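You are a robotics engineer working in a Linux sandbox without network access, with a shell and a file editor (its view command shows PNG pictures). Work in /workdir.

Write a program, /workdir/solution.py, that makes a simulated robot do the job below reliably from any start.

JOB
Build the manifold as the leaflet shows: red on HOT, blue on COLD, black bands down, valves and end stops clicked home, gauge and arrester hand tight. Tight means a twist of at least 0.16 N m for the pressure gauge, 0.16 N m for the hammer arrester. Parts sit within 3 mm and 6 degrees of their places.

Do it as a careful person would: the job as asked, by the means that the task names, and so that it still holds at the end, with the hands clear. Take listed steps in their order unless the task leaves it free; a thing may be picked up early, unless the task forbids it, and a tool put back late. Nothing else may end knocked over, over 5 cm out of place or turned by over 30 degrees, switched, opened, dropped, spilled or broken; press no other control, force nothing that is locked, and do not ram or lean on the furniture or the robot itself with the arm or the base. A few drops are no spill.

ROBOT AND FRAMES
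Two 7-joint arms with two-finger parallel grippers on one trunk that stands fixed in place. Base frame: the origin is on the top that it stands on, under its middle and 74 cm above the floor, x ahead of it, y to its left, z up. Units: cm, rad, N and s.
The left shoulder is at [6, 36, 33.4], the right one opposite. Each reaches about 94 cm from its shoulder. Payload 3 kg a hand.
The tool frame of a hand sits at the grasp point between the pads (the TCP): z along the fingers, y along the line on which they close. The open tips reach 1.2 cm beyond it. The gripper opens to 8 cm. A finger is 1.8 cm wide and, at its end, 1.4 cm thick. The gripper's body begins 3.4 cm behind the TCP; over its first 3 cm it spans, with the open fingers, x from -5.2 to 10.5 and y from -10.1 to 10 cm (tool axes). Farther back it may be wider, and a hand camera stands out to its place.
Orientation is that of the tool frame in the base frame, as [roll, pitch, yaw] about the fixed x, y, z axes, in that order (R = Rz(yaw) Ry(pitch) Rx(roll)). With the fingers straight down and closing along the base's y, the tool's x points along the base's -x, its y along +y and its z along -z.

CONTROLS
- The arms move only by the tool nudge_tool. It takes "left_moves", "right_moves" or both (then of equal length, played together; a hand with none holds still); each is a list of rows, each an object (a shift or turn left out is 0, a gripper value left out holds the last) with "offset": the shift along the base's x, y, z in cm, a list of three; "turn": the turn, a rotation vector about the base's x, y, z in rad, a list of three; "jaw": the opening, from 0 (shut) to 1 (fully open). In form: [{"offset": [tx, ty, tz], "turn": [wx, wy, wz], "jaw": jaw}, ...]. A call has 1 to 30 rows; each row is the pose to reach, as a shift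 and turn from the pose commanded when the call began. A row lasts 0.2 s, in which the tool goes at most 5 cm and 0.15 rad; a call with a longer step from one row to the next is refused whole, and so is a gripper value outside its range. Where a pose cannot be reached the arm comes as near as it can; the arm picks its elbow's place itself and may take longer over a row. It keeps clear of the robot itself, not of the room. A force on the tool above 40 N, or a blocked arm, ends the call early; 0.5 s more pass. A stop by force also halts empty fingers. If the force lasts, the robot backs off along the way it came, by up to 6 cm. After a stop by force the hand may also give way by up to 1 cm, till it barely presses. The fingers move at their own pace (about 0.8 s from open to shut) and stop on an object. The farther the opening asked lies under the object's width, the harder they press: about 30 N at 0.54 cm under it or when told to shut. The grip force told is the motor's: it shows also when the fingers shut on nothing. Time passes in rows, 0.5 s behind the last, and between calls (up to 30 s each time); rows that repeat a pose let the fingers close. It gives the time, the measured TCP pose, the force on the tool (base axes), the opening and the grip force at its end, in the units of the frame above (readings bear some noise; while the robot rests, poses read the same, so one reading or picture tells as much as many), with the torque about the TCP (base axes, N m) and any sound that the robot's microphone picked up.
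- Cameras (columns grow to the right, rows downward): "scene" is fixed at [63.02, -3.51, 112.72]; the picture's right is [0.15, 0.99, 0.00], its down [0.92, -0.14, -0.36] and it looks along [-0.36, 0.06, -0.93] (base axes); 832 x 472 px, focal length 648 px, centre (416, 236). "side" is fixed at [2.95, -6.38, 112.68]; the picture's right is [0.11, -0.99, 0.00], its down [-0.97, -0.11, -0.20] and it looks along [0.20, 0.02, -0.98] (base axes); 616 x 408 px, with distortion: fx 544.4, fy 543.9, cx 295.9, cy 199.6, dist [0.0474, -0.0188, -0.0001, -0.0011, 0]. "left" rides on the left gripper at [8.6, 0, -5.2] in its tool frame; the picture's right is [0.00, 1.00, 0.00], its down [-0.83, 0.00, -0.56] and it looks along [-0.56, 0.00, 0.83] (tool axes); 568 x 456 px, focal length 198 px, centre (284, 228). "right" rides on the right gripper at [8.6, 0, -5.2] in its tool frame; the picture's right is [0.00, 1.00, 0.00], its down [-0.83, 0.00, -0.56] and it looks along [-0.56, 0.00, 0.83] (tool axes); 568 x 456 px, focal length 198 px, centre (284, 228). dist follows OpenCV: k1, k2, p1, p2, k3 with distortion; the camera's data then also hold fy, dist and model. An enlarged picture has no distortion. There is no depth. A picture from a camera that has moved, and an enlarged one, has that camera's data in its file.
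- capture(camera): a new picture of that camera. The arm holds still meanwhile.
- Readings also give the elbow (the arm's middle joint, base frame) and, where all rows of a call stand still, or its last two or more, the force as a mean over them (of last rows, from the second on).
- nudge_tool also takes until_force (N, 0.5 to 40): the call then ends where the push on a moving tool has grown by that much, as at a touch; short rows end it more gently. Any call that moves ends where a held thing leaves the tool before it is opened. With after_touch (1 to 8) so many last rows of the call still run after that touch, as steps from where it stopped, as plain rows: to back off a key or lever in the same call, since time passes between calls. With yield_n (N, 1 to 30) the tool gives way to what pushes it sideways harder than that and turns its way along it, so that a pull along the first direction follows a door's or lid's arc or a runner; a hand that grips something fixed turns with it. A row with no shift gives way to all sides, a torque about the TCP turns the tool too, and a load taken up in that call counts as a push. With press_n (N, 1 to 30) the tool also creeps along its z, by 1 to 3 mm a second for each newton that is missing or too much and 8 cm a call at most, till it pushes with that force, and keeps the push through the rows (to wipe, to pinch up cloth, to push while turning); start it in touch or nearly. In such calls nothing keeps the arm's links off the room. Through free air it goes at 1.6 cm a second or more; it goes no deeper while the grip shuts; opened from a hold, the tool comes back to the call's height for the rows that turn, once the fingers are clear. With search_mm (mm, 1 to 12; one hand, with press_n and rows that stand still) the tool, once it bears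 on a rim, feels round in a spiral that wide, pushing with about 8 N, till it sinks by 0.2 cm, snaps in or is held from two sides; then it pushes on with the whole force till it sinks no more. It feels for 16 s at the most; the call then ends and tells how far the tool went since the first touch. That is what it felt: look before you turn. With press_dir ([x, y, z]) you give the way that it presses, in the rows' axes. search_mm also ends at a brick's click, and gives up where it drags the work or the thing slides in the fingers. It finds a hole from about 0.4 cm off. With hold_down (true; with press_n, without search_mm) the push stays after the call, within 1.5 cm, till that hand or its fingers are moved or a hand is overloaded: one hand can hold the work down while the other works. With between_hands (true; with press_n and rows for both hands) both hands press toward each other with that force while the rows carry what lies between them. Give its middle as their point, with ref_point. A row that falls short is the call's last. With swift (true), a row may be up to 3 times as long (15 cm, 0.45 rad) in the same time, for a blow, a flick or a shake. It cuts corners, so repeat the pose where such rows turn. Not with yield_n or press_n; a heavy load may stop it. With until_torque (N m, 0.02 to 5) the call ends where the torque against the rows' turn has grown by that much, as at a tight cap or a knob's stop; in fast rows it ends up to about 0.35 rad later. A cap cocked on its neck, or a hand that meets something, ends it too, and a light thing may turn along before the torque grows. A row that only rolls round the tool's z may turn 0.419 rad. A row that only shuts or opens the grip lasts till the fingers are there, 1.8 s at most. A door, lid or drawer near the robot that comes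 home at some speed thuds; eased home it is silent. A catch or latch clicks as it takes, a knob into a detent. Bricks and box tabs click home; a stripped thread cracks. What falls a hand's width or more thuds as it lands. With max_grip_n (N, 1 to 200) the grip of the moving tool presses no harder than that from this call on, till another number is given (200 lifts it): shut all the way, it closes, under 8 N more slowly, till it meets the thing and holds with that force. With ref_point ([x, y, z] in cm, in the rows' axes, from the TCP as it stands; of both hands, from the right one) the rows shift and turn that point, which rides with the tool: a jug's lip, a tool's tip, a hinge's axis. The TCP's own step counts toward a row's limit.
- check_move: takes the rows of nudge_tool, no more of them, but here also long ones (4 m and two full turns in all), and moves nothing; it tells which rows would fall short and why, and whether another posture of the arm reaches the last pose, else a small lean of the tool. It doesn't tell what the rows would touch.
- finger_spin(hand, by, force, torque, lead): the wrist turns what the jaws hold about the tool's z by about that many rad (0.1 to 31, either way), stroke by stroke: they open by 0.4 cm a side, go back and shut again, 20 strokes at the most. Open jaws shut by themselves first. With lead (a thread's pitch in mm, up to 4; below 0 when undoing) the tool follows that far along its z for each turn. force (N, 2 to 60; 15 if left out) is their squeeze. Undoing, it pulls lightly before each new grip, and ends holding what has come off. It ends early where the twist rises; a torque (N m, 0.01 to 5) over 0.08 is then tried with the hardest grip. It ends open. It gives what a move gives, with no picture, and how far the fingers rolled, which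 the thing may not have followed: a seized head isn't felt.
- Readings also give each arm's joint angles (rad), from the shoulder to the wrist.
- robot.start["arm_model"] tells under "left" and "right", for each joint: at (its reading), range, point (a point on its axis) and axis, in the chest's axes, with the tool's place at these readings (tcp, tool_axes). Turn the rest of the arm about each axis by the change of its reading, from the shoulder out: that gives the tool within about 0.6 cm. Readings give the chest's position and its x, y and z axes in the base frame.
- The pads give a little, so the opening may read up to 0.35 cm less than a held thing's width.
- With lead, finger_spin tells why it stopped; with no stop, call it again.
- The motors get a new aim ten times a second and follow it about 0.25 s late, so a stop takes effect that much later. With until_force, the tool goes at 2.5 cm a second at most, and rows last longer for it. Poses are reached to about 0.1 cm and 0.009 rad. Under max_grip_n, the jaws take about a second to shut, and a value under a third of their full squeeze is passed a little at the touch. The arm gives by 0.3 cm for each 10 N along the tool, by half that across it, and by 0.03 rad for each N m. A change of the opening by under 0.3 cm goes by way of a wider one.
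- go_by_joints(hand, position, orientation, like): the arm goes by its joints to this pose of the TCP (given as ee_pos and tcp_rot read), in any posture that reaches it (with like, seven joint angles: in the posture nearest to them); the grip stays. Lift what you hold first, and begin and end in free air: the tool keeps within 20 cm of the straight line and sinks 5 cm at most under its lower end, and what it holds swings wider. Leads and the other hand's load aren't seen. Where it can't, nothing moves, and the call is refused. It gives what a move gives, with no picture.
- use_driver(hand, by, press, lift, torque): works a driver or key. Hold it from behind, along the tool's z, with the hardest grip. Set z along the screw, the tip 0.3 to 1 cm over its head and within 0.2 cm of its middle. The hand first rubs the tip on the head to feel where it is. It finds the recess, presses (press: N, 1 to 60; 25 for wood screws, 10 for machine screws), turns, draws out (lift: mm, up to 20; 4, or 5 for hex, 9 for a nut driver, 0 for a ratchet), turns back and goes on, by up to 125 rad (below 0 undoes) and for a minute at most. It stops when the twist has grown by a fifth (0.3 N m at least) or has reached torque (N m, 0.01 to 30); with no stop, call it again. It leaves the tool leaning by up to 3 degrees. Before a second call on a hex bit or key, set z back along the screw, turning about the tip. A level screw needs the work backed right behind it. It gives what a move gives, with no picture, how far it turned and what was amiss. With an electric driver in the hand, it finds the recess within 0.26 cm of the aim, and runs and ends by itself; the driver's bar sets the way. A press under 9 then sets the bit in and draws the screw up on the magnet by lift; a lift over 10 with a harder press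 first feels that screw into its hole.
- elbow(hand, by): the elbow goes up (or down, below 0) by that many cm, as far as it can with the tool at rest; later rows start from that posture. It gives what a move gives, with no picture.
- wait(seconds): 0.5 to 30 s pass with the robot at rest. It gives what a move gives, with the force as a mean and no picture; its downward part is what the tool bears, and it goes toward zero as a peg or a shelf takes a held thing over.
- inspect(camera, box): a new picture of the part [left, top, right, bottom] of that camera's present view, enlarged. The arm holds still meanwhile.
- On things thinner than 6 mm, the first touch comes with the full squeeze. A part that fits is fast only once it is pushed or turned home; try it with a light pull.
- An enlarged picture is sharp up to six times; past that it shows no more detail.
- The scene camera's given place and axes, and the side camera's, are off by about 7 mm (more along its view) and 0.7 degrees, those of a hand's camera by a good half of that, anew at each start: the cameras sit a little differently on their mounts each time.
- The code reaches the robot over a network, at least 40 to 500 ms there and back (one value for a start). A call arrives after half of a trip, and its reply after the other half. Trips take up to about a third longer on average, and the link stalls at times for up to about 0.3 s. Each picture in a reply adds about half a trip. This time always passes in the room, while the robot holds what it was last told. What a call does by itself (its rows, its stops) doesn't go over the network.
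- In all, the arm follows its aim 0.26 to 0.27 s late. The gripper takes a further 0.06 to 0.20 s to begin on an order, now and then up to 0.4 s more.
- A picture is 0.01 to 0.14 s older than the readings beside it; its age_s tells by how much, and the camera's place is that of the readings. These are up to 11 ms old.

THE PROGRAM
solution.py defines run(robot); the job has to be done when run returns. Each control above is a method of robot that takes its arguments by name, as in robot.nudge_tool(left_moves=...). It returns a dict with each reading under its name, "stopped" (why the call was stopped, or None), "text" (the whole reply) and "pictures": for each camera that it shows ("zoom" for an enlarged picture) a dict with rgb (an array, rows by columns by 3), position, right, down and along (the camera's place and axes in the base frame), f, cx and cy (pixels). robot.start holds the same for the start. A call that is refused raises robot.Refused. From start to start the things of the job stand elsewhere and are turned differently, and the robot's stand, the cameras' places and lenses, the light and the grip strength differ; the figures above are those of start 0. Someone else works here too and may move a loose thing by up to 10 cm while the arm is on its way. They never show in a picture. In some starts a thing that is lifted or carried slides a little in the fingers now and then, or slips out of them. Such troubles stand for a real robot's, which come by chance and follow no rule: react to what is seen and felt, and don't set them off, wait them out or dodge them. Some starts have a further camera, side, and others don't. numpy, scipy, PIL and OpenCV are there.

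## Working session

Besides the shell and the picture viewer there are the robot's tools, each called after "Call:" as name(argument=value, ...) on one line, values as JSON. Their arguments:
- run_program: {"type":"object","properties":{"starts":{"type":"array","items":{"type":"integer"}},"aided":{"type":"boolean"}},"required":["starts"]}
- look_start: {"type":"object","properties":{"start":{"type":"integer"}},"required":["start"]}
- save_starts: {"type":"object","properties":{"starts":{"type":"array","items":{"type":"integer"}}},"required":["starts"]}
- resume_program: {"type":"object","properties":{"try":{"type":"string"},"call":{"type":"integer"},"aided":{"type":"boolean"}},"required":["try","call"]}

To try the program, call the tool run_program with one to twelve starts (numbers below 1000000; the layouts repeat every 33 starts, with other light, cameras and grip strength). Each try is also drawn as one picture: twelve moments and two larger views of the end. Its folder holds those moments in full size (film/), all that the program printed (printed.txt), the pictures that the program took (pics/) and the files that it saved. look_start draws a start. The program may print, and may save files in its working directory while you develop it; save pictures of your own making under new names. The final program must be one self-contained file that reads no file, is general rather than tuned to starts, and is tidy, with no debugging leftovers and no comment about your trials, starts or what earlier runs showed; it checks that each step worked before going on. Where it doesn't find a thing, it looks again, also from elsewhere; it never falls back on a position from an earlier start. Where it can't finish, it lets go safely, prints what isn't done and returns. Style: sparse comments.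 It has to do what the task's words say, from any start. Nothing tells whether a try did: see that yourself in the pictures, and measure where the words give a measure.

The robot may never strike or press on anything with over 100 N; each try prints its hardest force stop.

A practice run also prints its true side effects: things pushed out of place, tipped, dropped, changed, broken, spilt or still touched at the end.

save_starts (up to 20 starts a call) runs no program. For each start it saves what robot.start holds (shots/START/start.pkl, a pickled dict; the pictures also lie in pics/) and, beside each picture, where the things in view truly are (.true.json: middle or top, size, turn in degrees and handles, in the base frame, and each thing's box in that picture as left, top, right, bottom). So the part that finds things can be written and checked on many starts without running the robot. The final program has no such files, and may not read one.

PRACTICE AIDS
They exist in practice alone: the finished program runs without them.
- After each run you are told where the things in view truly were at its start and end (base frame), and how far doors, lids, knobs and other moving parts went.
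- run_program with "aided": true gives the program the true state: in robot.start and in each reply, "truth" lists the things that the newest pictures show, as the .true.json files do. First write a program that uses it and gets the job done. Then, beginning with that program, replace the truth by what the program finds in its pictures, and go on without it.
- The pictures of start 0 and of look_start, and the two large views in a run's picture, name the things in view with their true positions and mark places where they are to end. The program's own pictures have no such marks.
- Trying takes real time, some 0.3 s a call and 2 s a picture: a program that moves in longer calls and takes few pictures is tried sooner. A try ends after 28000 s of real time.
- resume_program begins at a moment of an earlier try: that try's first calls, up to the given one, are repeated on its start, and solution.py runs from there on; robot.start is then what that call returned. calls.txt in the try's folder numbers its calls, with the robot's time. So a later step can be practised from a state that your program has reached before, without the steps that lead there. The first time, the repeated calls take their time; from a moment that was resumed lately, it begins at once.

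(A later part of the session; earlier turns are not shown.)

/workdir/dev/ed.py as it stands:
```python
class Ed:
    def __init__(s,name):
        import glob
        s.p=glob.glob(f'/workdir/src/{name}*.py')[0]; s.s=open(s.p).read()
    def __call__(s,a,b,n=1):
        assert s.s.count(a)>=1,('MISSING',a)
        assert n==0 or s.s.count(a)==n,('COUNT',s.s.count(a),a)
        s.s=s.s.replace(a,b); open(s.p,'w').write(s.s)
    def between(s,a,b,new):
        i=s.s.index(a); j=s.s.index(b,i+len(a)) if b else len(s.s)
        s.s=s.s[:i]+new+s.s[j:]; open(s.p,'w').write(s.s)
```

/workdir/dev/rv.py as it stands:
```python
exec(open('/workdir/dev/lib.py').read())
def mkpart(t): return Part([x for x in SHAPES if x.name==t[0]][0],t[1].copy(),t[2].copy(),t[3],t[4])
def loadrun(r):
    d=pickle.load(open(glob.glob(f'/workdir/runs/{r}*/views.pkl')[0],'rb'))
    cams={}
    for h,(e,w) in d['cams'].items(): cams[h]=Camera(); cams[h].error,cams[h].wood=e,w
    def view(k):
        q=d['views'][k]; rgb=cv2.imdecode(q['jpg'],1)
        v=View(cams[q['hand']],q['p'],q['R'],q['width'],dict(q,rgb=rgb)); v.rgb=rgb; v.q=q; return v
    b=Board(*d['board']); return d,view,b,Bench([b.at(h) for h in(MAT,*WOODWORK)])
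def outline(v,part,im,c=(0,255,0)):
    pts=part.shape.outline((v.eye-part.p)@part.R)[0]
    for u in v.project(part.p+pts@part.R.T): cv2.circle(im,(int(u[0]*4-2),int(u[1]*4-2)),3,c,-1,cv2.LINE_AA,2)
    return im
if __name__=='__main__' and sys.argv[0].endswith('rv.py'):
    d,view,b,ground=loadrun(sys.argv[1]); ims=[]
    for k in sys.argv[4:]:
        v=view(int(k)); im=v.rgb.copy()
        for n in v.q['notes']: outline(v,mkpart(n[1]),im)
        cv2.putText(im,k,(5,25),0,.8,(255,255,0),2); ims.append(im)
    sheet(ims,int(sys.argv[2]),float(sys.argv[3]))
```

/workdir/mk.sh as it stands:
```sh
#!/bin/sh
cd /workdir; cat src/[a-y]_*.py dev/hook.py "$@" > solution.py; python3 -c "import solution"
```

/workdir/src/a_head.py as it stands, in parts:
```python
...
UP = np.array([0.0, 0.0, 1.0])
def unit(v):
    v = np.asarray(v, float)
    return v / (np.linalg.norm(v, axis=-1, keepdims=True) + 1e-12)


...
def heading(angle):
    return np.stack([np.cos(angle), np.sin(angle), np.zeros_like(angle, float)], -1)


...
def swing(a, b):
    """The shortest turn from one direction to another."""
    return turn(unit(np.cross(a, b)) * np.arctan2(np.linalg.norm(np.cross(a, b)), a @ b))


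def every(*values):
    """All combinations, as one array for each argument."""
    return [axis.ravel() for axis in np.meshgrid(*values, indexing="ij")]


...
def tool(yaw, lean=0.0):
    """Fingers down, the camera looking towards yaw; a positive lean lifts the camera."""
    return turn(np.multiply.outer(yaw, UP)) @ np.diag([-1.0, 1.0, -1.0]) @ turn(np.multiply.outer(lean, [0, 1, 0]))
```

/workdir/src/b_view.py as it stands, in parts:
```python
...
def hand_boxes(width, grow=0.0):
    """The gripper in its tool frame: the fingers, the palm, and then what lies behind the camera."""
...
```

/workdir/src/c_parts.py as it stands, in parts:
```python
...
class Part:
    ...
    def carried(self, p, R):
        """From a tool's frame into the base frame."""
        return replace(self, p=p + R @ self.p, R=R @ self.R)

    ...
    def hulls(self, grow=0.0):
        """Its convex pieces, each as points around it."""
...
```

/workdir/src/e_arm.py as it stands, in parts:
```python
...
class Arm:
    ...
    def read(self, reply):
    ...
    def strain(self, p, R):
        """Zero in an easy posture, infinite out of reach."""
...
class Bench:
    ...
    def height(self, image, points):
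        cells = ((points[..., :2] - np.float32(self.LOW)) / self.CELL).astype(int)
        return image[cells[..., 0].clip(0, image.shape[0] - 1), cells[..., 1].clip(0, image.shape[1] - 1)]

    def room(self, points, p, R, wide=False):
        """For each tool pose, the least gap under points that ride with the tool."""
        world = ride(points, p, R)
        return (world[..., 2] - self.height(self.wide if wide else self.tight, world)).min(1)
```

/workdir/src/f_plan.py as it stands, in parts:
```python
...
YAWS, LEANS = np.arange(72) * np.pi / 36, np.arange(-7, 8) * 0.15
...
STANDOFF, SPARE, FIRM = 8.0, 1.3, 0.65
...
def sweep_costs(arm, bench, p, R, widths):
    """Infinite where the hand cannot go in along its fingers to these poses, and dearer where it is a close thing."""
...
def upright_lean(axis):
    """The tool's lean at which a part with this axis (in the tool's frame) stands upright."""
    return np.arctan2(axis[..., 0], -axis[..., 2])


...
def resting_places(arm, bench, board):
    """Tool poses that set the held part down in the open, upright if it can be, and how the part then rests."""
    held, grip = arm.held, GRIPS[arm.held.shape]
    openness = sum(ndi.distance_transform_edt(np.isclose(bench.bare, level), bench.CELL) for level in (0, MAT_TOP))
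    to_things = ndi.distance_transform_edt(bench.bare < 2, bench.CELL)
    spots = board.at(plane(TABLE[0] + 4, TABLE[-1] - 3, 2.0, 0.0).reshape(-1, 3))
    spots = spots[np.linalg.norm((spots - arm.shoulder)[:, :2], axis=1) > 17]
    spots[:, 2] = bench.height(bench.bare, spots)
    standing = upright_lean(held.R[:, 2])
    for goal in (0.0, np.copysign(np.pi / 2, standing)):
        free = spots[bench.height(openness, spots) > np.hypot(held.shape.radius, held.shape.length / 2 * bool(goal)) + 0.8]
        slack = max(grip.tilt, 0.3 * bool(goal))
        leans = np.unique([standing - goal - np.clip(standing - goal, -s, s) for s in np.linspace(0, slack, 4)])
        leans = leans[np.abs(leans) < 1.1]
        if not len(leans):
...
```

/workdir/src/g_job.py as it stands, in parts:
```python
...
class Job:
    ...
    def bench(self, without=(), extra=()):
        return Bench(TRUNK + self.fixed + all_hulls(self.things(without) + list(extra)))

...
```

```bash
cd /workdir && python3 - <<'E'
exec(open('/workdir/dev/ed.py').read())
e=Ed('f_')
e.between("    spots = spots[np.linalg.norm((spots - arm.shoulder)",None,'''    spots = spots[(np.linalg.norm((spots - arm.shoulder)[:, :2], axis=1) > 17) & (bench.height(openness, spots) > held.shape.radius + 0.8)]
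    spots[:, 2] = bench.height(bench.bare, spots)
    standing = upright_lean(held.R[:, 2])
    for goal in (0.0, np.copysign(np.pi / 2, standing)):
        slack = max(grip.tilt, 0.3 * bool(goal))
        leans = np.unique([standing - goal - np.clip(standing - goal, -s, s) for s in np.linspace(0, slack, 4)])
        leans = leans[np.abs(leans) < 1.1]
        if not len(leans):
            continue
        k, yaw, lean = every(np.arange(len(spots)), YAWS[::3], leans)
        R, octant = tool(yaw, lean) @ swing(held.R[:, 2], unit(held.R[:, 2] * [1, 0, 1])), yaw // (np.pi / 4)
        p = spots[k] - R @ (held.middle if goal else held.p)
        p[:, 2] = spots[k, 2] - (R[:len(leans), 2] @ np.concatenate(held.hulls()).T).min(1)[np.arange(len(k)) % len(leans)]
        covered = spots[k] + np.linspace(-0.5, 0.5, 5)[:, None, None] * heading(yaw) * held.shape.length * bool(goal)
        edge = bench.height(openness, covered).min(0)
        cost = (3 * np.abs(standing - goal - lean) + 0.02 * np.linalg.norm(p - arm.p, axis=1) - spots[k, 2]
                - 0.3 * np.minimum(bench.height(to_things, spots[k]), 10) - 0.3 * np.minimum(edge, 5))
        order = np.flatnonzero((edge > held.shape.radius + 0.8) & np.isfinite(arm.strain(p, R)))
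        order = order[bench.room(np.concatenate(hand_boxes(grip.width)), p[order], R[order]) > 0.12]
        order = order[np.argsort(cost[order] + arm.strain(p[order], R[order]))]
        order = order[np.sort(np.unique(8 * k[order] + octant[order], return_index=True)[1])]
        for batch in np.array_split(order, len(order) // 100 + 1):
            cost[batch] += sweep_costs(arm, bench, p[batch], R[batch], [grip.width, grip.width + SPARE])
            batch = batch[np.argsort(cost[batch])]
            for n in batch[np.sort(np.unique(octant[batch], return_index=True)[1])]:
                if np.isfinite(cost[n]):
                    part = held.carried(p[n], R[n])
                    axis = unit(part.R[:, 2] * [1, 1, 0]) if goal else UP
                    foot = spots[k[n]] + (UP * held.shape.radius - axis * held.shape.length / 2) * bool(goal)
                    yield p[n], R[n], replace(part, p=foot, R=swing(part.R[:, 2], axis) @ part.R)


''')
E
(timeout 500 python3 dev/dry.py 18 028_start3 028_start4 028_start6 > /tmp/d1.txt 2>&1 &) ; timeout 500 python3 dev/dry.py 22 19 14 028_start0 > /tmp/d2.txt 2>&1; sleep 25; cat /tmp/d1.txt /tmp/d2.txt | cut -c1-220
```

```text
 -> put 22.5,-22.0,2.1  (-1.57, -0.0)
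   gau(46.5,29.1,3.6) l 1.0 (-0.96, 0.0) 0.0,-0.0,0.0 mg 9.00 -> in gauge on COLD (-1.6, 0.0)
   arr(56.1,38.0,1.4 ax 1.0,-0.0,-0.0) l 21.8 (-0.04, 0.05) -3.0,-0.0,0.6 mg 9.00 -> put 54.5,34.0,1.4 0.3,1.0,0.0 (1.31, 0.03)
   arr(54.5,34.0,1.4 ax 0.3,1.0,0.0) l 11.2 (1.31, 0.65) -1.7,0.0,-0.9 mg 9.00 -> in arrester on HOT (-1.68, -0.92)
18 ok 564 calls 50 s
   gau(46.5,32.1,3.3 ax -0.0,1.0,0.0) l 16.9 (1.6, 0.5) -0.8,0.6,0.3 mg 9.00 -> put 15.5,18.0,2.5 0.7,-0.7,-0.0 (-0.79, 0.54)
   gau(15.5,18.0,2.5 ax 0.7,-0.7,-0.0) l 9.2 (-0.79, 0.8) -0.0,0.0,-0.0 mg 8.23 -> in gauge on COLD (-1.99, -0.77)
   end(19.6,-32.4,1.2 ax 1.0,0.0,-0.0) r 16.4 (0.04, 0.7) -0.3,-0.0,0.7 mg -0.26 -> in end stop 3 on COLD (2.0, -0.89)
028_start3 ok 555 calls 35 s
   end(18.5,-23.2,1.2 ax 1.0,-0.0,0.0) r 7.9 (-0.01, 0.65) -0.3,0.0,0.3 mg 3.51 -> in end stop 3 on COLD (2.35, -0.91)
028_start4 ok 521 calls 31 s
   end(13.9,-17.4,1.1 ax 1.0,-0.1,0.0) l 8.3 (-0.06, 0.65) -0.5,0.0,0.4 mg 9.00 -> put 58.5,34.0,1.2 0.7,0.7,0.0 (0.79, 0.67)
   gau(42.0,26.5,3.6) l 0.9 (-1.05, 0.0) -0.0,0.0,0.0 mg 9.00 -> in gauge on COLD (-1.6, 0.0)
   end(58.5,34.0,1.2 ax 0.7,0.7,0.0) l 8.6 (0.79, 0.7) -0.8,-0.0,0.0 mg 9.00 -> put 28.5,38.0,2.0 0.7,-0.7,0.0 (-0.79, 0.7)
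   end(28.5,38.0,2.0 ax 0.7,-0.7,0.0) l 6.9 (-0.79, 0.8) -0.3,-0.0,0.4 mg 7.39 -> in end stop 3 on COLD (2.45, -0.77)
028_start6 ok 561 calls 35 s
   end(13.5,-16.9,1.1 ax 1.0,0.0,0.0) r 21.5 (0.05, 0.45) 0.0,-0.0,0.7 mg 2.02 -> put 28.5,-38.0,2.0 1.0,-0.3,0.0 (-0.26, 0.46)
   end(28.5,-38.0,2.0 ax 1.0,-0.3,0.0) r 6.2 (-0.26, 0.8) -0.3,-0.0,0.4 mg 9.43 -> in end stop 3 on COLD (2.28, -0.77)
22 ok 544 calls 43 s
   val(22.6,33.3,3.9) l 10.6 (-0.26, 0.75) -0.2,0.0,0.2 mg 2.90 -> put 26.5,28.0,3.9  (0.79, 0.75)
   val(26.5,28.0,3.9) l 3.2 (-1.13, 0.6) -0.1,-0.0,0.2 mg 7.80 -> in valve 3 on COLD (-0.09, 0.6)
19 ok 556 calls 31 s
   end(54.5,-4.9,2.1) l 10.2 (-2.79, 0.6) -0.5,1.2,0.7 mg 9.00 -> put 61.5,34.0,1.2  (0.79, 0.6)
   gau(42.4,25.0,3.6) l 0.1 (-0.87, 0.0) 0.0,-0.0,0.0 mg 9.00 -> in gauge on COLD (-1.52, 0.01)
   val(29.9,44.4,3.9) l 6.9 (0.61, 0.3) -0.5,0.0,0.5 mg 7.29 -> in valve 3 on COLD (-2.93, 0.31)
14 ok 545 calls 34 s
   end(17.3,-36.8,2.1) r 12.2 (0.43, 0.92) -0.2,1.6,0.8 mg 0.26 -> in end stop 3 on COLD (-0.56, 0.92)
028_start0 ok 530 calls 28 s
```

```bash
cd /workdir && ./mk.sh
```

```text
(no output)
```

Call:
run_program(starts=[0,1,2,3,4,5,6,7,8,9,10], aided=true)

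```text
start 0: the program ran to its end; ended at 1101 s after 521 calls; force stops 0; side effects: none; picture: runs/029_start0/film.png
truly, at the start (base frame, cm): red riser pipe middle [45.0, -34.5, 4.8], turned -90.0 degrees; blue riser pipe middle [45.0, -27.5, 4.8], turned -90.0 degrees; blue riser pipe middle [45.0, -20.5, 4.8], turned -90.0 degrees; red riser pipe middle [37.5, -34.5, 4.8], turned -90.0 degrees; blue riser pipe middle [37.5, -27.5, 4.8], turned -90.0 degrees; red riser pipe middle [37.5, -20.5, 4.8], turned -90.0 degrees; red stop valve middle [23.5, 39.0, 3.9], turned -90.0 degrees; blue stop valve middle [23.5, 32.0, 3.9], turned -90.0 degrees; blue stop valve middle [23.5, 25.0, 3.9], turned -90.0 degrees; red stop valve middle [31.0, 39.0, 3.9], turned -90.0 degrees; blue stop valve middle [31.0, 32.0, 3.9], turned -90.0 degrees; red stop valve middle [31.0, 25.0, 3.9], turned -90.0 degrees; push-fit end stop middle [21.1, -21.1, 2.2], turned 85.0 degrees; push-fit end stop middle [22.5, -27.5, 2.2], turned -90.0 degrees; push-fit end stop middle [17.3, -36.8, 2.2], turned 126.0 degrees; push-fit end stop middle [28.9, -19.0, 2.2], turned 105.0 degrees
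truly, at the end (base frame, cm): red riser pipe middle [45.0, -34.5, 4.8], turned -90.0 degrees; blue riser pipe middle [45.0, -27.5, 4.8], turned -90.0 degrees; blue riser pipe middle [45.0, -20.5, 4.8], turned -90.0 degrees; red riser pipe middle [37.5, -34.5, 4.8], turned -90.0 degrees; blue riser pipe middle [37.5, -27.5, 4.8], turned -90.0 degrees; red riser pipe middle [37.5, -20.5, 4.8], turned -90.0 degrees; red stop valve middle [23.5, 39.0, 3.9], turned -90.0 degrees; blue stop valve middle [23.5, 32.0, 3.9], turned -90.0 degrees; blue stop valve middle [23.5, 25.0, 3.9], turned -90.0 degrees; red stop valve middle [31.0, 39.0, 3.9], turned -90.0 degrees; blue stop valve middle [31.0, 32.0, 3.9], turned -90.0 degrees; red stop valve middle [31.0, 25.0, 3.9], turned -90.0 degrees; push-fit end stop middle [21.1, -21.1, 2.2], turned 85.0 degrees; push-fit end stop middle [22.5, -27.5, 2.2], turned -90.0 degrees; push-fit end stop middle [17.3, -36.8, 2.2], turned 126.0 degrees; push-fit end stop middle [28.9, -19.0, 2.2], turned 105.0 degrees
ft -0.17,-0.97,1.14,2.87,0.99,1.10,-1.46 27.68,12.78,20.25 y-1.57 l0.00 roll 0.04
[346 642 562]   held gau(-0.05,0.00,4.52 ax 0.00,0.00,-1.00 m0.99) w 4.92
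[352 784 743]   stopped: the twist at the wrist rose to the torque asked for
[357 793 756]   tight True 27.68,12.77,11.52 -0.01,-0.01,-0.02,-0.02,0.01,0.03,-0.01,-0.01,0.22,0.26,0.37,0.03
[361 800 761] GRASP left arr(50.14,38.48,0.90 m0.74) y0.52 l0.00 cost 0.1 open 4.0
[370 818 772]   held arr(-0.09,0.00,8.36 ax 0.01,-0.00,-1.00 m0.82) w 2.75
[377 829 782]   track -0.05,0.01,0.00 0.0008
[378 829 783]   hold v70 True d -0.36,0.02,0.32 -0.01,-2.27,-0.00 m0.88 y-1.43 l0.01
[384 841 792]   start_in arrester on HOT True -0.01,0.02,0.84 F -0.22,0.34,1.00
[384 841 792]   unload from -0.22,0.34,1.00 foot 37.25,12.81,7.94
[400 865 811] inspect v73 arrester on HOT False None
[443 941 866]   joints right 1.04,-0.56,-0.85,2.71,-0.54,0.90,-1.12 42.50,-27.57,23.95 y1.75 l-0.00 roll 0.74
[451 953 874]   joints right 0.48,-0.64,-0.94,2.67,-0.33,1.35,0.60 32.61,-47.52,24.01 y-0.69 l0.45 roll -1.03
[457 960 887] search 32.50,-1.50,0.00 60 views 74 12 [0, 1, 6, 6, 6] arr(51.37,17.56,1.99 ax -0.00,-1.00,-0.02 m0.80) missing []
[465 983 900]   joints right 0.73,-0.49,-1.06,2.42,-0.20,1.39,0.59 40.46,-47.53,27.94 y-0.70 l0.45 roll -1.12
[468 988 903]   joints right 0.75,-0.76,-0.81,2.22,-0.52,1.51,0.14 44.97,-50.05,44.46 y-0.01 l-0.00 roll -0.44
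[472 996 907]   joints right 1.57,-1.03,-1.29,2.53,-1.03,1.28,-1.83 46.46,-27.58,24.04 y2.79 l-0.01 roll 1.80
[477 1004 911]   joints right 2.62,-0.44,-1.91,1.92,-0.53,1.55,-0.13 50.45,-11.47,27.98 y1.05 l0.45 roll -0.28
[480 1010 916]   joints right 2.01,0.59,-2.52,2.24,0.33,1.42,-0.65 44.96,-50.01,44.37 y-0.00 l0.00 roll -0.44
[480 1010 916]   unwind right 2.01,0.59,-2.52,2.24,0.33,1.42,-0.65
[481 1016 919]    -> -0.36,-0.46,0.01,2.25,0.01,1.36,-0.35
[484 1022 922]   joints right 0.11,-0.40,0.81,2.45,0.49,1.42,0.29 22.50,-3.47,28.08 y0.35 l0.45 roll -1.45
[519 1088 967] search 32.50,-1.50,0.00 60 views 86 12 [0, 1, 6, 6, 6] arr(51.35,17.59,1.95 ax 0.00,-1.00,-0.00 m0.89) missing []
Stopped: no arrester is in sight and in reach
Not done: arrester on HOT, valve 1 on HOT, valve 2 on HOT, valve 3 on HOT, valve 1 on COLD, valve 2 on COLD, valve 3 on COLD, riser 1 on HOT, riser 2 on HOT, riser 3 on HOT, riser 1 on COLD, riser 2 on COLD, riser 3 on COLD, end stop 1 on HOT, end stop 2 on HOT, end stop 3 on HOT, end stop 1 on COLD, end stop 2 on COLD, end stop 3 on COLD
[521 1101 975] end

start 1: the program ran to its end; ended at 2083 s after 1154 calls; force stops 0; side effects: none; picture: runs/029_start1/film.png
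truly, at the start (base frame, cm): red riser pipe middle [45.0, -34.5, 4.8], turned -90.0 degrees; blue riser pipe middle [45.0, -27.5, 4.8], turned -90.0 degrees; blue riser pipe middle [45.0, -20.5, 4.8], turned -90.0 degrees; red riser pipe middle [37.5, -34.5, 4.8], turned -90.0 degrees; blue riser pipe middle [37.5, -27.5, 4.8], turned -90.0 degrees; red riser pipe middle [37.5, -20.5, 4.8], turned -90.0 degrees; red stop valve middle [23.5, 39.0, 3.9], turned -90.0 degrees; blue stop valve middle [23.5, 32.0, 3.9], turned -90.0 degrees; blue stop valve middle [23.5, 25.0, 3.9], turned -90.0 degrees; red stop valve middle [35.9, 39.1, 3.9], turned -34.0 degrees; blue stop valve middle [32.4, 32.0, 3.9], turned -69.0 degrees; red stop valve middle [33.8, 26.2, 3.9], turned 97.0 degrees; push-fit end stop middle [18.3, -21.4, 2.2], turned 159.0 degrees; push-fit end stop middle [22.5, -27.5, 2.2], turned -90.0 degrees; push-fit end stop middle [4.1, -19.1, 1.3], turned 39.0 degrees; push-fit end stop middle [48.4, -18.2, 2.2], turned -23.0 degrees
truly, at the end (base frame, cm): red riser pipe middle [37.2, -1.4, 15.8], turned -41.0 degrees; blue riser pipe middle [27.6, -1.5, 15.9], turned -40.0 degrees; blue riser pipe middle [27.6, 5.5, 15.8], turned -47.0 degrees; red riser pipe middle [37.4, -8.4, 15.8], turned -45.0 degrees; blue riser pipe middle [27.8, -8.4, 15.9], turned -51.0 degrees; red riser pipe middle [37.3, 5.6, 15.8], turned -60.0 degrees; red stop valve middle [36.8, -8.3, 10.7], turned -90.0 degrees; blue stop valve middle [27.2, -8.4, 10.8], turned -90.0 degrees; blue stop valve middle [27.1, -1.4, 10.8], turned -91.0 degrees; red stop valve middle [36.7, 5.7, 10.7], turned -88.0 degrees; blue stop valve middle [27.1, 5.6, 10.7], turned -93.0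 degrees; red stop valve middle [36.7, -1.3, 10.7], turned -88.0 degrees; push-fit end stop middle [18.3, -21.4, 2.2], turned 159.0 degrees; push-fit end stop middle [22.5, -27.5, 2.2], turned -90.0 degrees; push-fit end stop middle [4.1, -19.1, 1.3], turned 39.0 degrees; push-fit end stop middle [37.2, -1.4, 19.1], turned 31.0 degrees
0.76,-0.76,-0.81,2.22,-0.53,1.51,0.14
[1145 2064 2400]   cannot follow left 18.31,-21.37,2.65 y-2.53 l0.15 roll -0.34 ['row 4, 5 (row 4: the arm would meet the other arm; short by 26.1 cm and 0.0 rad; another posture of the arm re'] 0.76,-0.76,-0.81,2.22,-0.53,1.51,0.14
[1146 2064 2401]   cannot follow left 18.31,-21.37,2.65 y-2.62 l0.15 roll -0.43 ['row 4, 5 (row 4: the arm would meet the other arm; short by 26.1 cm and 0.0 rad; another posture of the arm re'] 0.76,-0.76,-0.81,2.22,-0.53,1.51,0.14
[1147 2064 2402]   cannot follow left 18.31,-21.37,2.65 y-1.83 l0.15 roll 0.33 ['row 3, 4, 5 (row 3: the arm would meet the other arm; short by 3.1 cm and 0.07 rad; another posture of the arm'] 0.76,-0.76,-0.81,2.22,-0.53,1.51,0.14
[1148 2064 2403]   cannot follow left 18.31,-21.37,2.65 y-2.71 l0.15 roll -0.51 ['row 4, 5 (row 4: the arm would meet the other arm; short by 26.4 cm and 0.0 rad; another posture of the arm re'] 0.76,-0.76,-0.81,2.22,-0.53,1.51,0.14
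[1149 2064 2404]   cannot follow left 18.31,-21.37,2.65 y-1.75 l0.15 roll 0.41 ['row 3, 4, 5 (row 3: the arm would meet the other arm; short by 2.6 cm and 0.052 rad; another posture of the ar'] 0.76,-0.76,-0.81,2.22,-0.53,1.51,0.14
[1150 2064 2405]   cannot follow left 18.31,-21.37,2.65 y-2.79 l0.15 roll -0.60 ['row 4, 5 (row 4: the arm would meet the other arm; short by 26.4 cm and 0.0 rad; another posture of the arm re'] 0.76,-0.76,-0.81,2.22,-0.53,1.51,0.14
[1151 2064 2406]   cannot follow left 18.31,-21.37,2.65 y-2.88 l0.15 roll -0.68 ['row 4, 5 (row 4: the arm would meet the other arm; short by 26.2 cm and 0.0 rad; another posture of the arm re'] 0.76,-0.76,-0.81,2.22,-0.53,1.51,0.14
[1152 2064 2406]   cannot follow left 18.31,-21.37,2.65 y-1.66 l0.15 roll 0.50 ['row 3, 4, 5 (row 3: the arm would meet the other arm; short by 3.5 cm and 0.07 rad; another posture of the arm'] 0.76,-0.76,-0.81,2.22,-0.53,1.51,0.14
[1153 2064 2407]   cannot follow left 18.31,-21.37,2.65 y-2.97 l0.15 roll -0.77 ['row 4, 5 (row 4: the arm would meet the other arm; short by 25.9 cm and 0.0 rad; another posture of the arm re'] 0.76,-0.76,-0.81,2.22,-0.53,1.51,0.14
[1154 2064 2408]   cannot follow left 18.31,-21.37,2.65 y-1.57 l0.15 roll 0.58 ['row 3, 4, 5 (row 3: the arm would meet the other arm; short by 4.2 cm and 0.087 rad; another posture of the ar'] 0.76,-0.76,-0.81,2.22,-0.53,1.51,0.14
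Stopped: no end stop is in sight and in reach
Not done: end stop 1 on COLD, end stop 2 on COLD, end stop 3 on COLD
[1154 2064 2408] end

start 2: the program ran to its end; ended at 656 s after 456 calls; force stops 0; side effects: none; picture: runs/029_start2/film.png
truly, at the start (base frame, cm): red riser pipe middle [50.0, -34.5, 4.8], turned -90.0 degrees; blue riser pipe middle [50.0, -27.5, 4.8], turned -90.0 degrees; blue riser pipe middle [50.0, -20.5, 4.8], turned -90.0 degrees; red riser pipe middle [42.5, -34.5, 4.8], turned -90.0 degrees; blue riser pipe middle [42.5, -27.5, 4.8], turned -90.0 degrees; red riser pipe middle [42.5, -20.5, 4.8], turned -90.0 degrees; red stop valve middle [27.1, 40.2, 3.9], turned -124.0 degrees; blue stop valve middle [28.5, 32.0, 3.9], turned -90.0 degrees; blue stop valve middle [28.5, 25.0, 3.9], turned -90.0 degrees; red stop valve middle [35.7, 40.7, 3.9], turned -156.0 degrees; blue stop valve middle [36.0, 32.0, 3.9], turned -90.0 degrees; red stop valve middle [36.0, 25.0, 3.9], turned -90.0 degrees; push-fit end stop middle [27.5, -20.5, 2.2], turned -90.0 degrees; push-fit end stop middle [31.6, -27.9, 2.2], turned -84.0 degrees; push-fit end stop middle [24.2, -33.6, 2.2], turned 24.0 degrees; push-fit end stop middle [36.9, -16.9, 2.2], turned 152.0 degrees
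truly, at the end (base frame, cm): red riser pipe middle [50.0, -34.5, 4.8], turned -90.0 degrees; blue riser pipe middle [50.0, -27.5, 4.8], turned -90.0 degrees; blue riser pipe middle [50.0, -20.5, 4.8], turned -90.0 degrees; red riser pipe middle [42.5, -34.5, 4.8], turned -90.0 degrees; blue riser pipe middle [42.5, -27.5, 4.8], turned -90.0 degrees; red riser pipe middle [42.5, -20.5, 4.8], turned -90.0 degrees; red stop valve middle [27.1, 40.2, 3.9], turned -124.0 degrees; blue stop valve middle [28.5, 32.0, 3.9], turned -90.0 degrees; blue stop valve middle [28.5, 25.0, 3.9], turned -90.0 degrees; red stop valve middle [35.7, 40.7, 3.9], turned -156.0 degrees; blue stop valve middle [36.0, 32.0, 3.9], turned -90.0 degrees; red stop valve middle [36.0, 25.0, 3.9], turned -90.0 degrees; push-fit end stop middle [27.5, -20.5, 2.2], turned -90.0 degrees; push-fit end stop middle [31.6, -27.9, 2.2], turned -84.0 degrees; push-fit end stop middle [24.2, -33.6, 2.2], turned 24.0 degrees; push-fit end stop middle [36.9, -16.9, 2.2], turned 152.0 degrees

[214 335 292]   tight False 32.59,13.21,12.90 0.01,0.02,0.03,0.01,0.03,0.00,-0.02,0.01,0.01,0.01,-0.02,-0.01
[215 338 294]   stopped: the jaws are shut, and hold nothing
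[237 366 310]   tight False 32.64,13.10,12.81 0.02,0.00,-0.01,-0.03,-0.01,0.05,0.02,0.02,0.02,0.00,-0.01,-0.01
[238 368 312]   stopped: the jaws are shut, and hold nothing
[260 397 331]   tight False 32.77,13.22,12.79 -0.02,-0.01,0.01,0.02,0.00,-0.01,-0.02,0.02,-0.02,0.01,-0.01,0.01
[261 399 333]   stopped: the jaws are shut, and hold nothing
[283 428 353]   tight False 32.77,13.11,12.73 -0.01,0.03,-0.04,0.02,0.01,0.01,-0.02,0.01,0.01,-0.02,-0.01,-0.02
[284 430 355]   stopped: the jaws are shut, and hold nothing
[306 458 373]   tight False 32.69,13.12,12.78 0.01,0.02,0.01,-0.01,0.01,0.00,0.04,0.01,-0.02,-0.04,-0.02,0.03
[307 460 374]   stopped: the jaws are shut, and hold nothing
[329 489 392]   tight False 32.77,13.14,12.74 0.00,0.04,0.02,0.02,0.01,0.00,-0.02,0.00,0.03,-0.02,-0.01,0.01
[334 495 396]   joints left 0.01,-0.45,1.07,2.56,-0.00,1.02,-1.09 28.76,4.75,24.02 y-2.10 l0.45 roll -0.23
[343 506 406]   joints left -0.08,-0.95,0.85,2.77,0.71,1.22,0.21 28.81,12.79,27.98 y-0.01 l0.01 roll 1.57
[344 506 407]   track -0.04,0.10,-0.00 -0.0004
[344 506 408] inspect v29 gauge on COLD False None
[399 570 465] search 37.50,-1.48,0.00 60 views 30 12 [1, 1, 6, 6, 6] gau(37.13,4.62,8.30 ax -0.00,-0.00,-1.00 m0.68) missing []
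[411 591 479]   joints right 1.05,-0.18,-0.87,2.47,-0.20,0.81,-2.46 51.48,-27.54,23.95 y2.79 l-0.00 roll 1.82
[425 610 493]   joints right 2.04,-1.03,-0.96,2.73,-0.82,1.29,-2.15 23.50,-7.32,27.92 y-2.44 l0.00 roll 2.03
[429 614 497]   joints right 2.48,-0.79,-1.71,2.01,-0.87,1.16,-2.00 54.41,-4.48,24.00 y3.14 l-0.00 roll 1.78
[434 623 503]   joints right 2.76,-0.53,-2.02,1.96,-0.57,1.01,1.70 54.57,-0.54,23.98 y-0.69 l-0.00 roll -2.11
[437 628 507]   joints right 1.11,-1.07,-0.92,2.17,-0.78,1.74,0.38 45.07,-49.95,44.43 y-0.00 l0.00 roll -0.44
[454 644 528] search 37.50,-1.48,0.00 60 views 42 12 [1, 1, 6, 6, 6] gau(37.15,4.61,8.30 ax 0.00,-0.00,-1.00 m0.65) missing []
Stopped: no gauge is in sight and in reach
Not done: gauge on COLD, arrester on HOT, valve 1 on HOT, valve 2 on HOT, valve 3 on HOT, valve 1 on COLD, valve 2 on COLD, valve 3 on COLD, riser 1 on HOT, riser 2 on HOT, riser 3 on HOT, riser 1 on COLD, riser 2 on COLD, riser 3 on COLD, end stop 1 on HOT, end stop 2 on HOT, end stop 3 on HOT, end stop 1 on COLD, end stop 2 on COLD, end stop 3 on COLD
[456 656 535] end

start 3: the program ran to its end; ended at 1700 s after 983 calls; force stops 0; side effects: none; picture: runs/029_start3/film.png
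truly, at the start (base frame, cm): red riser pipe middle [50.0, -34.5, 4.8], turned -90.0 degrees; blue riser pipe middle [50.0, -27.5, 4.8], turned -90.0 degrees; blue riser pipe middle [50.0, -20.5, 4.8], turned -90.0 degrees; red riser pipe middle [42.5, -34.5, 4.8], turned -90.0 degrees; blue riser pipe middle [42.5, -27.5, 4.8], turned -90.0 degrees; red riser pipe middle [42.5, -20.5, 4.8], turned -90.0 degrees; red stop valve middle [26.9, 38.6, 3.9], turned 176.0 degrees; blue stop valve middle [28.5, 32.0, 3.9], turned -90.0 degrees; blue stop valve middle [28.5, 25.0, 3.9], turned -90.0 degrees; red stop valve middle [36.0, 39.0, 3.9], turned -90.0 degrees; blue stop valve middle [36.0, 32.0, 3.9], turned -90.0 degrees; red stop valve middle [38.5, 25.9, 3.9], turned 89.0 degrees; push-fit end stop middle [27.5, -20.5, 2.2], turned -90.0 degrees; push-fit end stop middle [22.0, -22.7, 2.2], turned 89.0 degrees; push-fit end stop middle [19.6, -32.4, 1.2], turned -88.0 degrees; push-fit end stop middle [34.0, -20.5, 2.2], turned -90.0 degrees
truly, at the end (base frame, cm): red riser pipe middle [42.3, 5.5, 15.9], turned -41.0 degrees; blue riser pipe middle [32.6, 5.5, 15.8], turned -31.0 degrees; blue riser pipe middle [32.6, -8.5, 15.7], turned -76.0 degrees; red riser pipe middle [42.2, -1.5, 15.8], turned -46.0 degrees; blue riser pipe middle [32.5, -1.5, 15.9], turned -53.0 degrees; red riser pipe middle [42.2, -8.5, 15.8], turned -83.0 degrees; red stop valve middle [41.7, -8.4, 10.7], turned -91.0 degrees; blue stop valve middle [32.1, -8.5, 10.7], turned -88.0 degrees; blue stop valve middle [32.1, -1.5, 10.8], turned -89.0 degrees; red stop valve middle [41.7, 5.5, 10.8], turned -89.0 degrees; blue stop valve middle [32.1, 5.5, 10.7], turned -92.0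 degrees; red stop valve middle [41.7, -1.5, 10.7], turned -91.0 degrees; push-fit end stop middle [42.2, -8.5, 19.1], turned -69.0 degrees; push-fit end stop middle [32.4, -1.5, 19.2], turned 133.0 degrees; push-fit end stop middle [32.6, -8.5, 19.1], turned -144.0 degrees; push-fit end stop middle [42.3, 5.5, 19.2], turned -71.0 degrees
w 2.22
[891 1563 1938]   hold v112 True d -0.43,-0.00,0.18 0.01,-1.18,0.00 m0.68 y0.85 l0.60
[896 1570 1946]   start_in end stop 2 on COLD True -0.02,0.12,1.14 F -0.11,-0.04,0.03
[903 1579 1960]   heard snap
[903 1579 1960]   unload from 1.26,0.93,0.68 foot 32.64,-1.31,17.54
[910 1588 1972] GRASP right end(20.83,-32.38,1.20 ax -1.00,-0.02,-0.04 m0.75) y-0.18 l0.75 cost 34.2 open 5.9
[912 1592 1975]   joints right 1.22,0.09,-1.12,2.86,0.30,1.00,-0.01 25.00,-32.34,8.18 y-0.18 l0.75 roll -1.07
[913 1592 1976]   confirm v113 -0.08,0.04,-0.22 m0.86
[917 1599 1982]   held end(-1.51,-0.00,-0.16 ax 0.68,-0.00,0.74 m0.87) w 2.22
[918 1601 1985]   start_in end stop 3 on COLD False -11.43,-22.94,-13.91 F -0.45,0.10,-0.32
[918 1601 1985] set_down
[924 1610 1998]   hold v115 True d -0.05,0.00,-0.05 -0.01,0.13,0.01 m1.00 y1.57 l0.83
[926 1614 2002]   unload from 0.20,0.15,2.36 foot 29.62,-36.64,1.94
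[929 1618 2005]   put end(29.59,-36.75,2.05 ax 0.00,-1.00,-0.00 m0.87) y1.57 l0.82
[930 1618 2006] GRASP right end(29.59,-36.75,2.05 ax 0.00,-1.00,-0.00 m0.87) y-1.57 l0.95 cost 5.2 open 3.5
[933 1626 2011]   joints right 0.32,0.43,-0.98,2.70,1.01,1.35,-0.05 29.58,-44.55,7.11 y-1.57 l0.95 roll -1.79
[934 1626 2012]   confirm v116 0.29,0.22,-0.17 m1.00
[938 1632 2016]   confirm v117 0.29,0.18,-0.10 m0.98
[939 1634 2017]   held end(0.46,0.00,1.33 ax -0.57,0.00,-0.82 m0.98) w 2.18
[945 1647 2039]   joints right 1.57,-0.68,-1.07,2.86,0.02,0.52,-1.40 32.81,-8.91,22.99 y1.95 l-0.61 roll 0.71
[946 1647 2041]   hold v118 True d -0.05,0.00,0.03 0.00,-0.22,-0.00 m0.89 y1.95 l-0.61
[953 1657 2056]   start_in end stop 3 on COLD True -0.11,-0.08,1.21 F -0.03,-0.15,-0.03
[960 1666 2078]   heard snap
[960 1666 2078]   unload from 0.52,-1.34,5.29 foot 32.69,-8.61,17.80
[980 1693 2107] inspect v121 end stop 1 on HOT True d 0.07,-0.06,0.06 r 0.56,-0.77,-0.00 m0.90 | T 0.09,-0.08,0.10 y-71 t0
[980 1693 2107] inspect v121 end stop 2 on HOT True d -0.04,-0.15,-0.11 r -0.07,-0.81,-0.00 m0.87
[980 1693 2107] inspect v121 end stop 3 on HOT True d -0.11,-0.05,-0.06 r 0.45,0.14,0.00 m0.81 | T -0.11,-0.08,0.00 y-69 t0
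[980 1693 2107] inspect v121 end stop 1 on COLD True d -0.02,-0.02,-0.05 r 0.53,1.04,0.00 m0.97
[980 1693 2107] inspect v121 end stop 2 on COLD True d -0.16,0.01,0.06 r 0.12,-0.47,0.00 m0.82 | T -0.26,-0.02,0.10 y133 t1
[980 1693 2107] inspect v121 end stop 3 on COLD True d -0.07,0.03,-0.09 r -0.27,0.10,-0.00 m0.91 | T -0.11,-0.02,0.00 y-144 t0
The manifold is built.
[983 1700 2111] end

start 4: the program ran to its end; ended at 2445 s after 1239 calls; force stops 0; side effects: none; picture: runs/029_start4/film.png
truly, at the start (base frame, cm): red riser pipe middle [50.0, -34.5, 4.8], turned -90.0 degrees; blue riser pipe middle [50.0, -27.5, 4.8], turned -90.0 degrees; blue riser pipe middle [50.0, -20.5, 4.8], turned -90.0 degrees; red riser pipe middle [42.5, -34.5, 4.8], turned -90.0 degrees; blue riser pipe middle [42.5, -27.5, 4.8], turned -90.0 degrees; red riser pipe middle [42.5, -20.5, 4.8], turned -90.0 degrees; red stop valve middle [28.5, 39.0, 3.9], turned -90.0 degrees; blue stop valve middle [28.8, 44.6, 3.9], turned -162.0 degrees; blue stop valve middle [25.5, 25.7, 3.9], turned 63.0 degrees; red stop valve middle [36.0, 39.0, 3.9], turned -90.0 degrees; blue stop valve middle [39.1, 34.0, 3.9], turned -95.0 degrees; red stop valve middle [36.0, 25.0, 3.9], turned -90.0 degrees; push-fit end stop middle [23.9, -17.6, 2.2], turned -71.0 degrees; push-fit end stop middle [18.5, -23.2, 1.2], turned -91.0 degrees; push-fit end stop middle [27.5, -37.4, 2.2], turned -21.0 degrees; push-fit end stop middle [43.7, -17.0, 2.2], turned 176.0 degrees
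truly, at the end (base frame, cm): red riser pipe middle [42.1, 5.7, 15.7], turned -41.0 degrees; blue riser pipe middle [32.6, -1.4, 15.7], turned -45.0 degrees; blue riser pipe middle [32.5, 5.6, 15.7], turned -51.0 degrees; red riser pipe middle [42.3, -8.3, 15.7], turned -52.0 degrees; blue riser pipe middle [32.7, -8.4, 15.7], turned -56.0 degrees; red riser pipe middle [42.2, -1.3, 15.7], turned -72.0 degrees; red stop valve middle [41.8, -8.2, 10.7], turned -92.0 degrees; blue stop valve middle [32.2, -8.4, 10.7], turned -88.0 degrees; blue stop valve middle [32.1, -1.4, 10.7], turned -89.0 degrees; red stop valve middle [41.6, 5.7, 10.7], turned -84.0 degrees; blue stop valve middle [32.0, 5.6, 10.7], turned -89.0 degrees; red stop valve middle [41.7, -1.3, 10.7], turned -88.0 degrees; push-fit end stop middle [42.2, -1.3, 19.1], turned -27.0 degrees; push-fit end stop middle [63.6, -33.9, 1.3], turned -134.0 degrees; push-fit end stop middle [32.5, 5.6, 19.1], turned 84.0 degrees; push-fit end stop middle [32.6, -1.4, 19.1], turned -169.0 degrees
0.00,-0.01 -0.00,-0.63,-0.00 m0.92 y1.57 l0.00
[1129 2205 2758]   SEARCH 32.56,-8.44,21.34 -0.60,0.00,0.70
[1131 2224 2790]   start_in end stop 3 on COLD False -0.23,0.04,3.45 F -0.16,-0.85,0.40
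[1131 2224 2790] set_down
[1136 2232 2799]   hold v141 True d -0.06,-0.00,0.03 0.00,-0.83,0.00 m0.97 y0.53 l0.01
[1138 2236 2802]   unload from 0.42,-0.08,0.57 foot 63.57,-33.96,-0.04
[1140 2240 2804]   put end(63.63,-33.88,0.00 m0.92) y0.52 l0.03
[1141 2240 2805] GRASP right end(63.63,-33.88,0.00 m0.92) y0.79 l0.00 cost 0.1 open 3.5
[1149 2252 2813]   held end(0.08,-0.00,1.78 ax 0.00,0.00,-1.00 m0.99) w 2.18
[1155 2261 2824]   hold v144 True d -0.04,-0.00,0.02 -0.00,-0.59,-0.00 m0.87 y1.56 l-0.00
[1162 2272 2835]   SEARCH 32.61,-8.23,21.40 0.10,-0.70,0.70
[1164 2291 2880]   start_in end stop 3 on COLD False -0.28,0.08,3.45 F 0.68,-0.40,-0.10
[1164 2291 2880] set_down
[1169 2300 2897]   hold v145 True d -0.03,-0.00,0.01 0.00,-0.69,0.00 m1.00 y0.52 l0.01
[1171 2304 2902]   unload from 1.56,0.77,0.46 foot 63.60,-33.84,-0.03
[1174 2309 2905]   put end(63.63,-33.88,0.00 m0.87) y0.52 l0.03
[1175 2309 2906] GRASP right end(63.63,-33.88,0.00 m0.87) y0.79 l0.00 cost 0.1 open 3.5
[1183 2322 2914]   held end(-0.04,-0.00,1.70 ax -0.00,-0.00,-1.00 m0.99) w 2.24
[1189 2330 2928]   hold v148 True d -0.05,0.00,0.03 -0.00,-0.50,-0.00 m0.76 y1.57 l-0.00
[1192 2336 2936]   SEARCH 32.65,-8.36,21.31 -0.10,-0.20,0.70
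[1194 2355 2979]   start_in end stop 3 on COLD False -0.30,-0.04,3.46 F -0.64,0.07,-0.94
[1194 2355 2979] set_down
[1199 2363 2992]   hold v149 True d -0.06,-0.00,0.02 0.00,-0.96,0.00 m1.00 y0.52 l0.01
[1202 2369 2997]   unload from 0.09,-0.24,0.23 foot 63.62,-33.83,-0.04
[1204 2373 3000]   put end(63.63,-33.88,0.00 m0.76) y0.52 l0.02
[1205 2373 3001] GRASP right end(63.63,-33.88,0.00 m0.76) y0.79 l0.00 cost 0.1 open 3.5
[1213 2385 3009]   held end(0.05,0.00,1.74 ax -0.00,0.00,-1.00 m1.00) w 2.17
[1219 2394 3021]   hold v152 True d -0.06,-0.00,0.02 -0.00,-0.63,-0.00 m0.89 y1.57 l-0.01
[1226 2405 3033]   SEARCH 32.57,-8.24,21.34 0.20,-0.10,0.20
[1228 2424 3076]   start_in end stop 3 on COLD False -0.29,-0.10,3.43 F 0.03,0.07,-0.20
Stopped: the end stop 3 on COLD would not go home
[1228 2424 3076] set_down
[1233 2433 3091]   hold v153 True d -0.02,-0.00,0.01 0.00,-0.77,0.00 m1.00 y0.52 l0.01
[1235 2437 3100]   unload from -0.24,-0.42,0.27 foot 63.62,-33.84,-0.03
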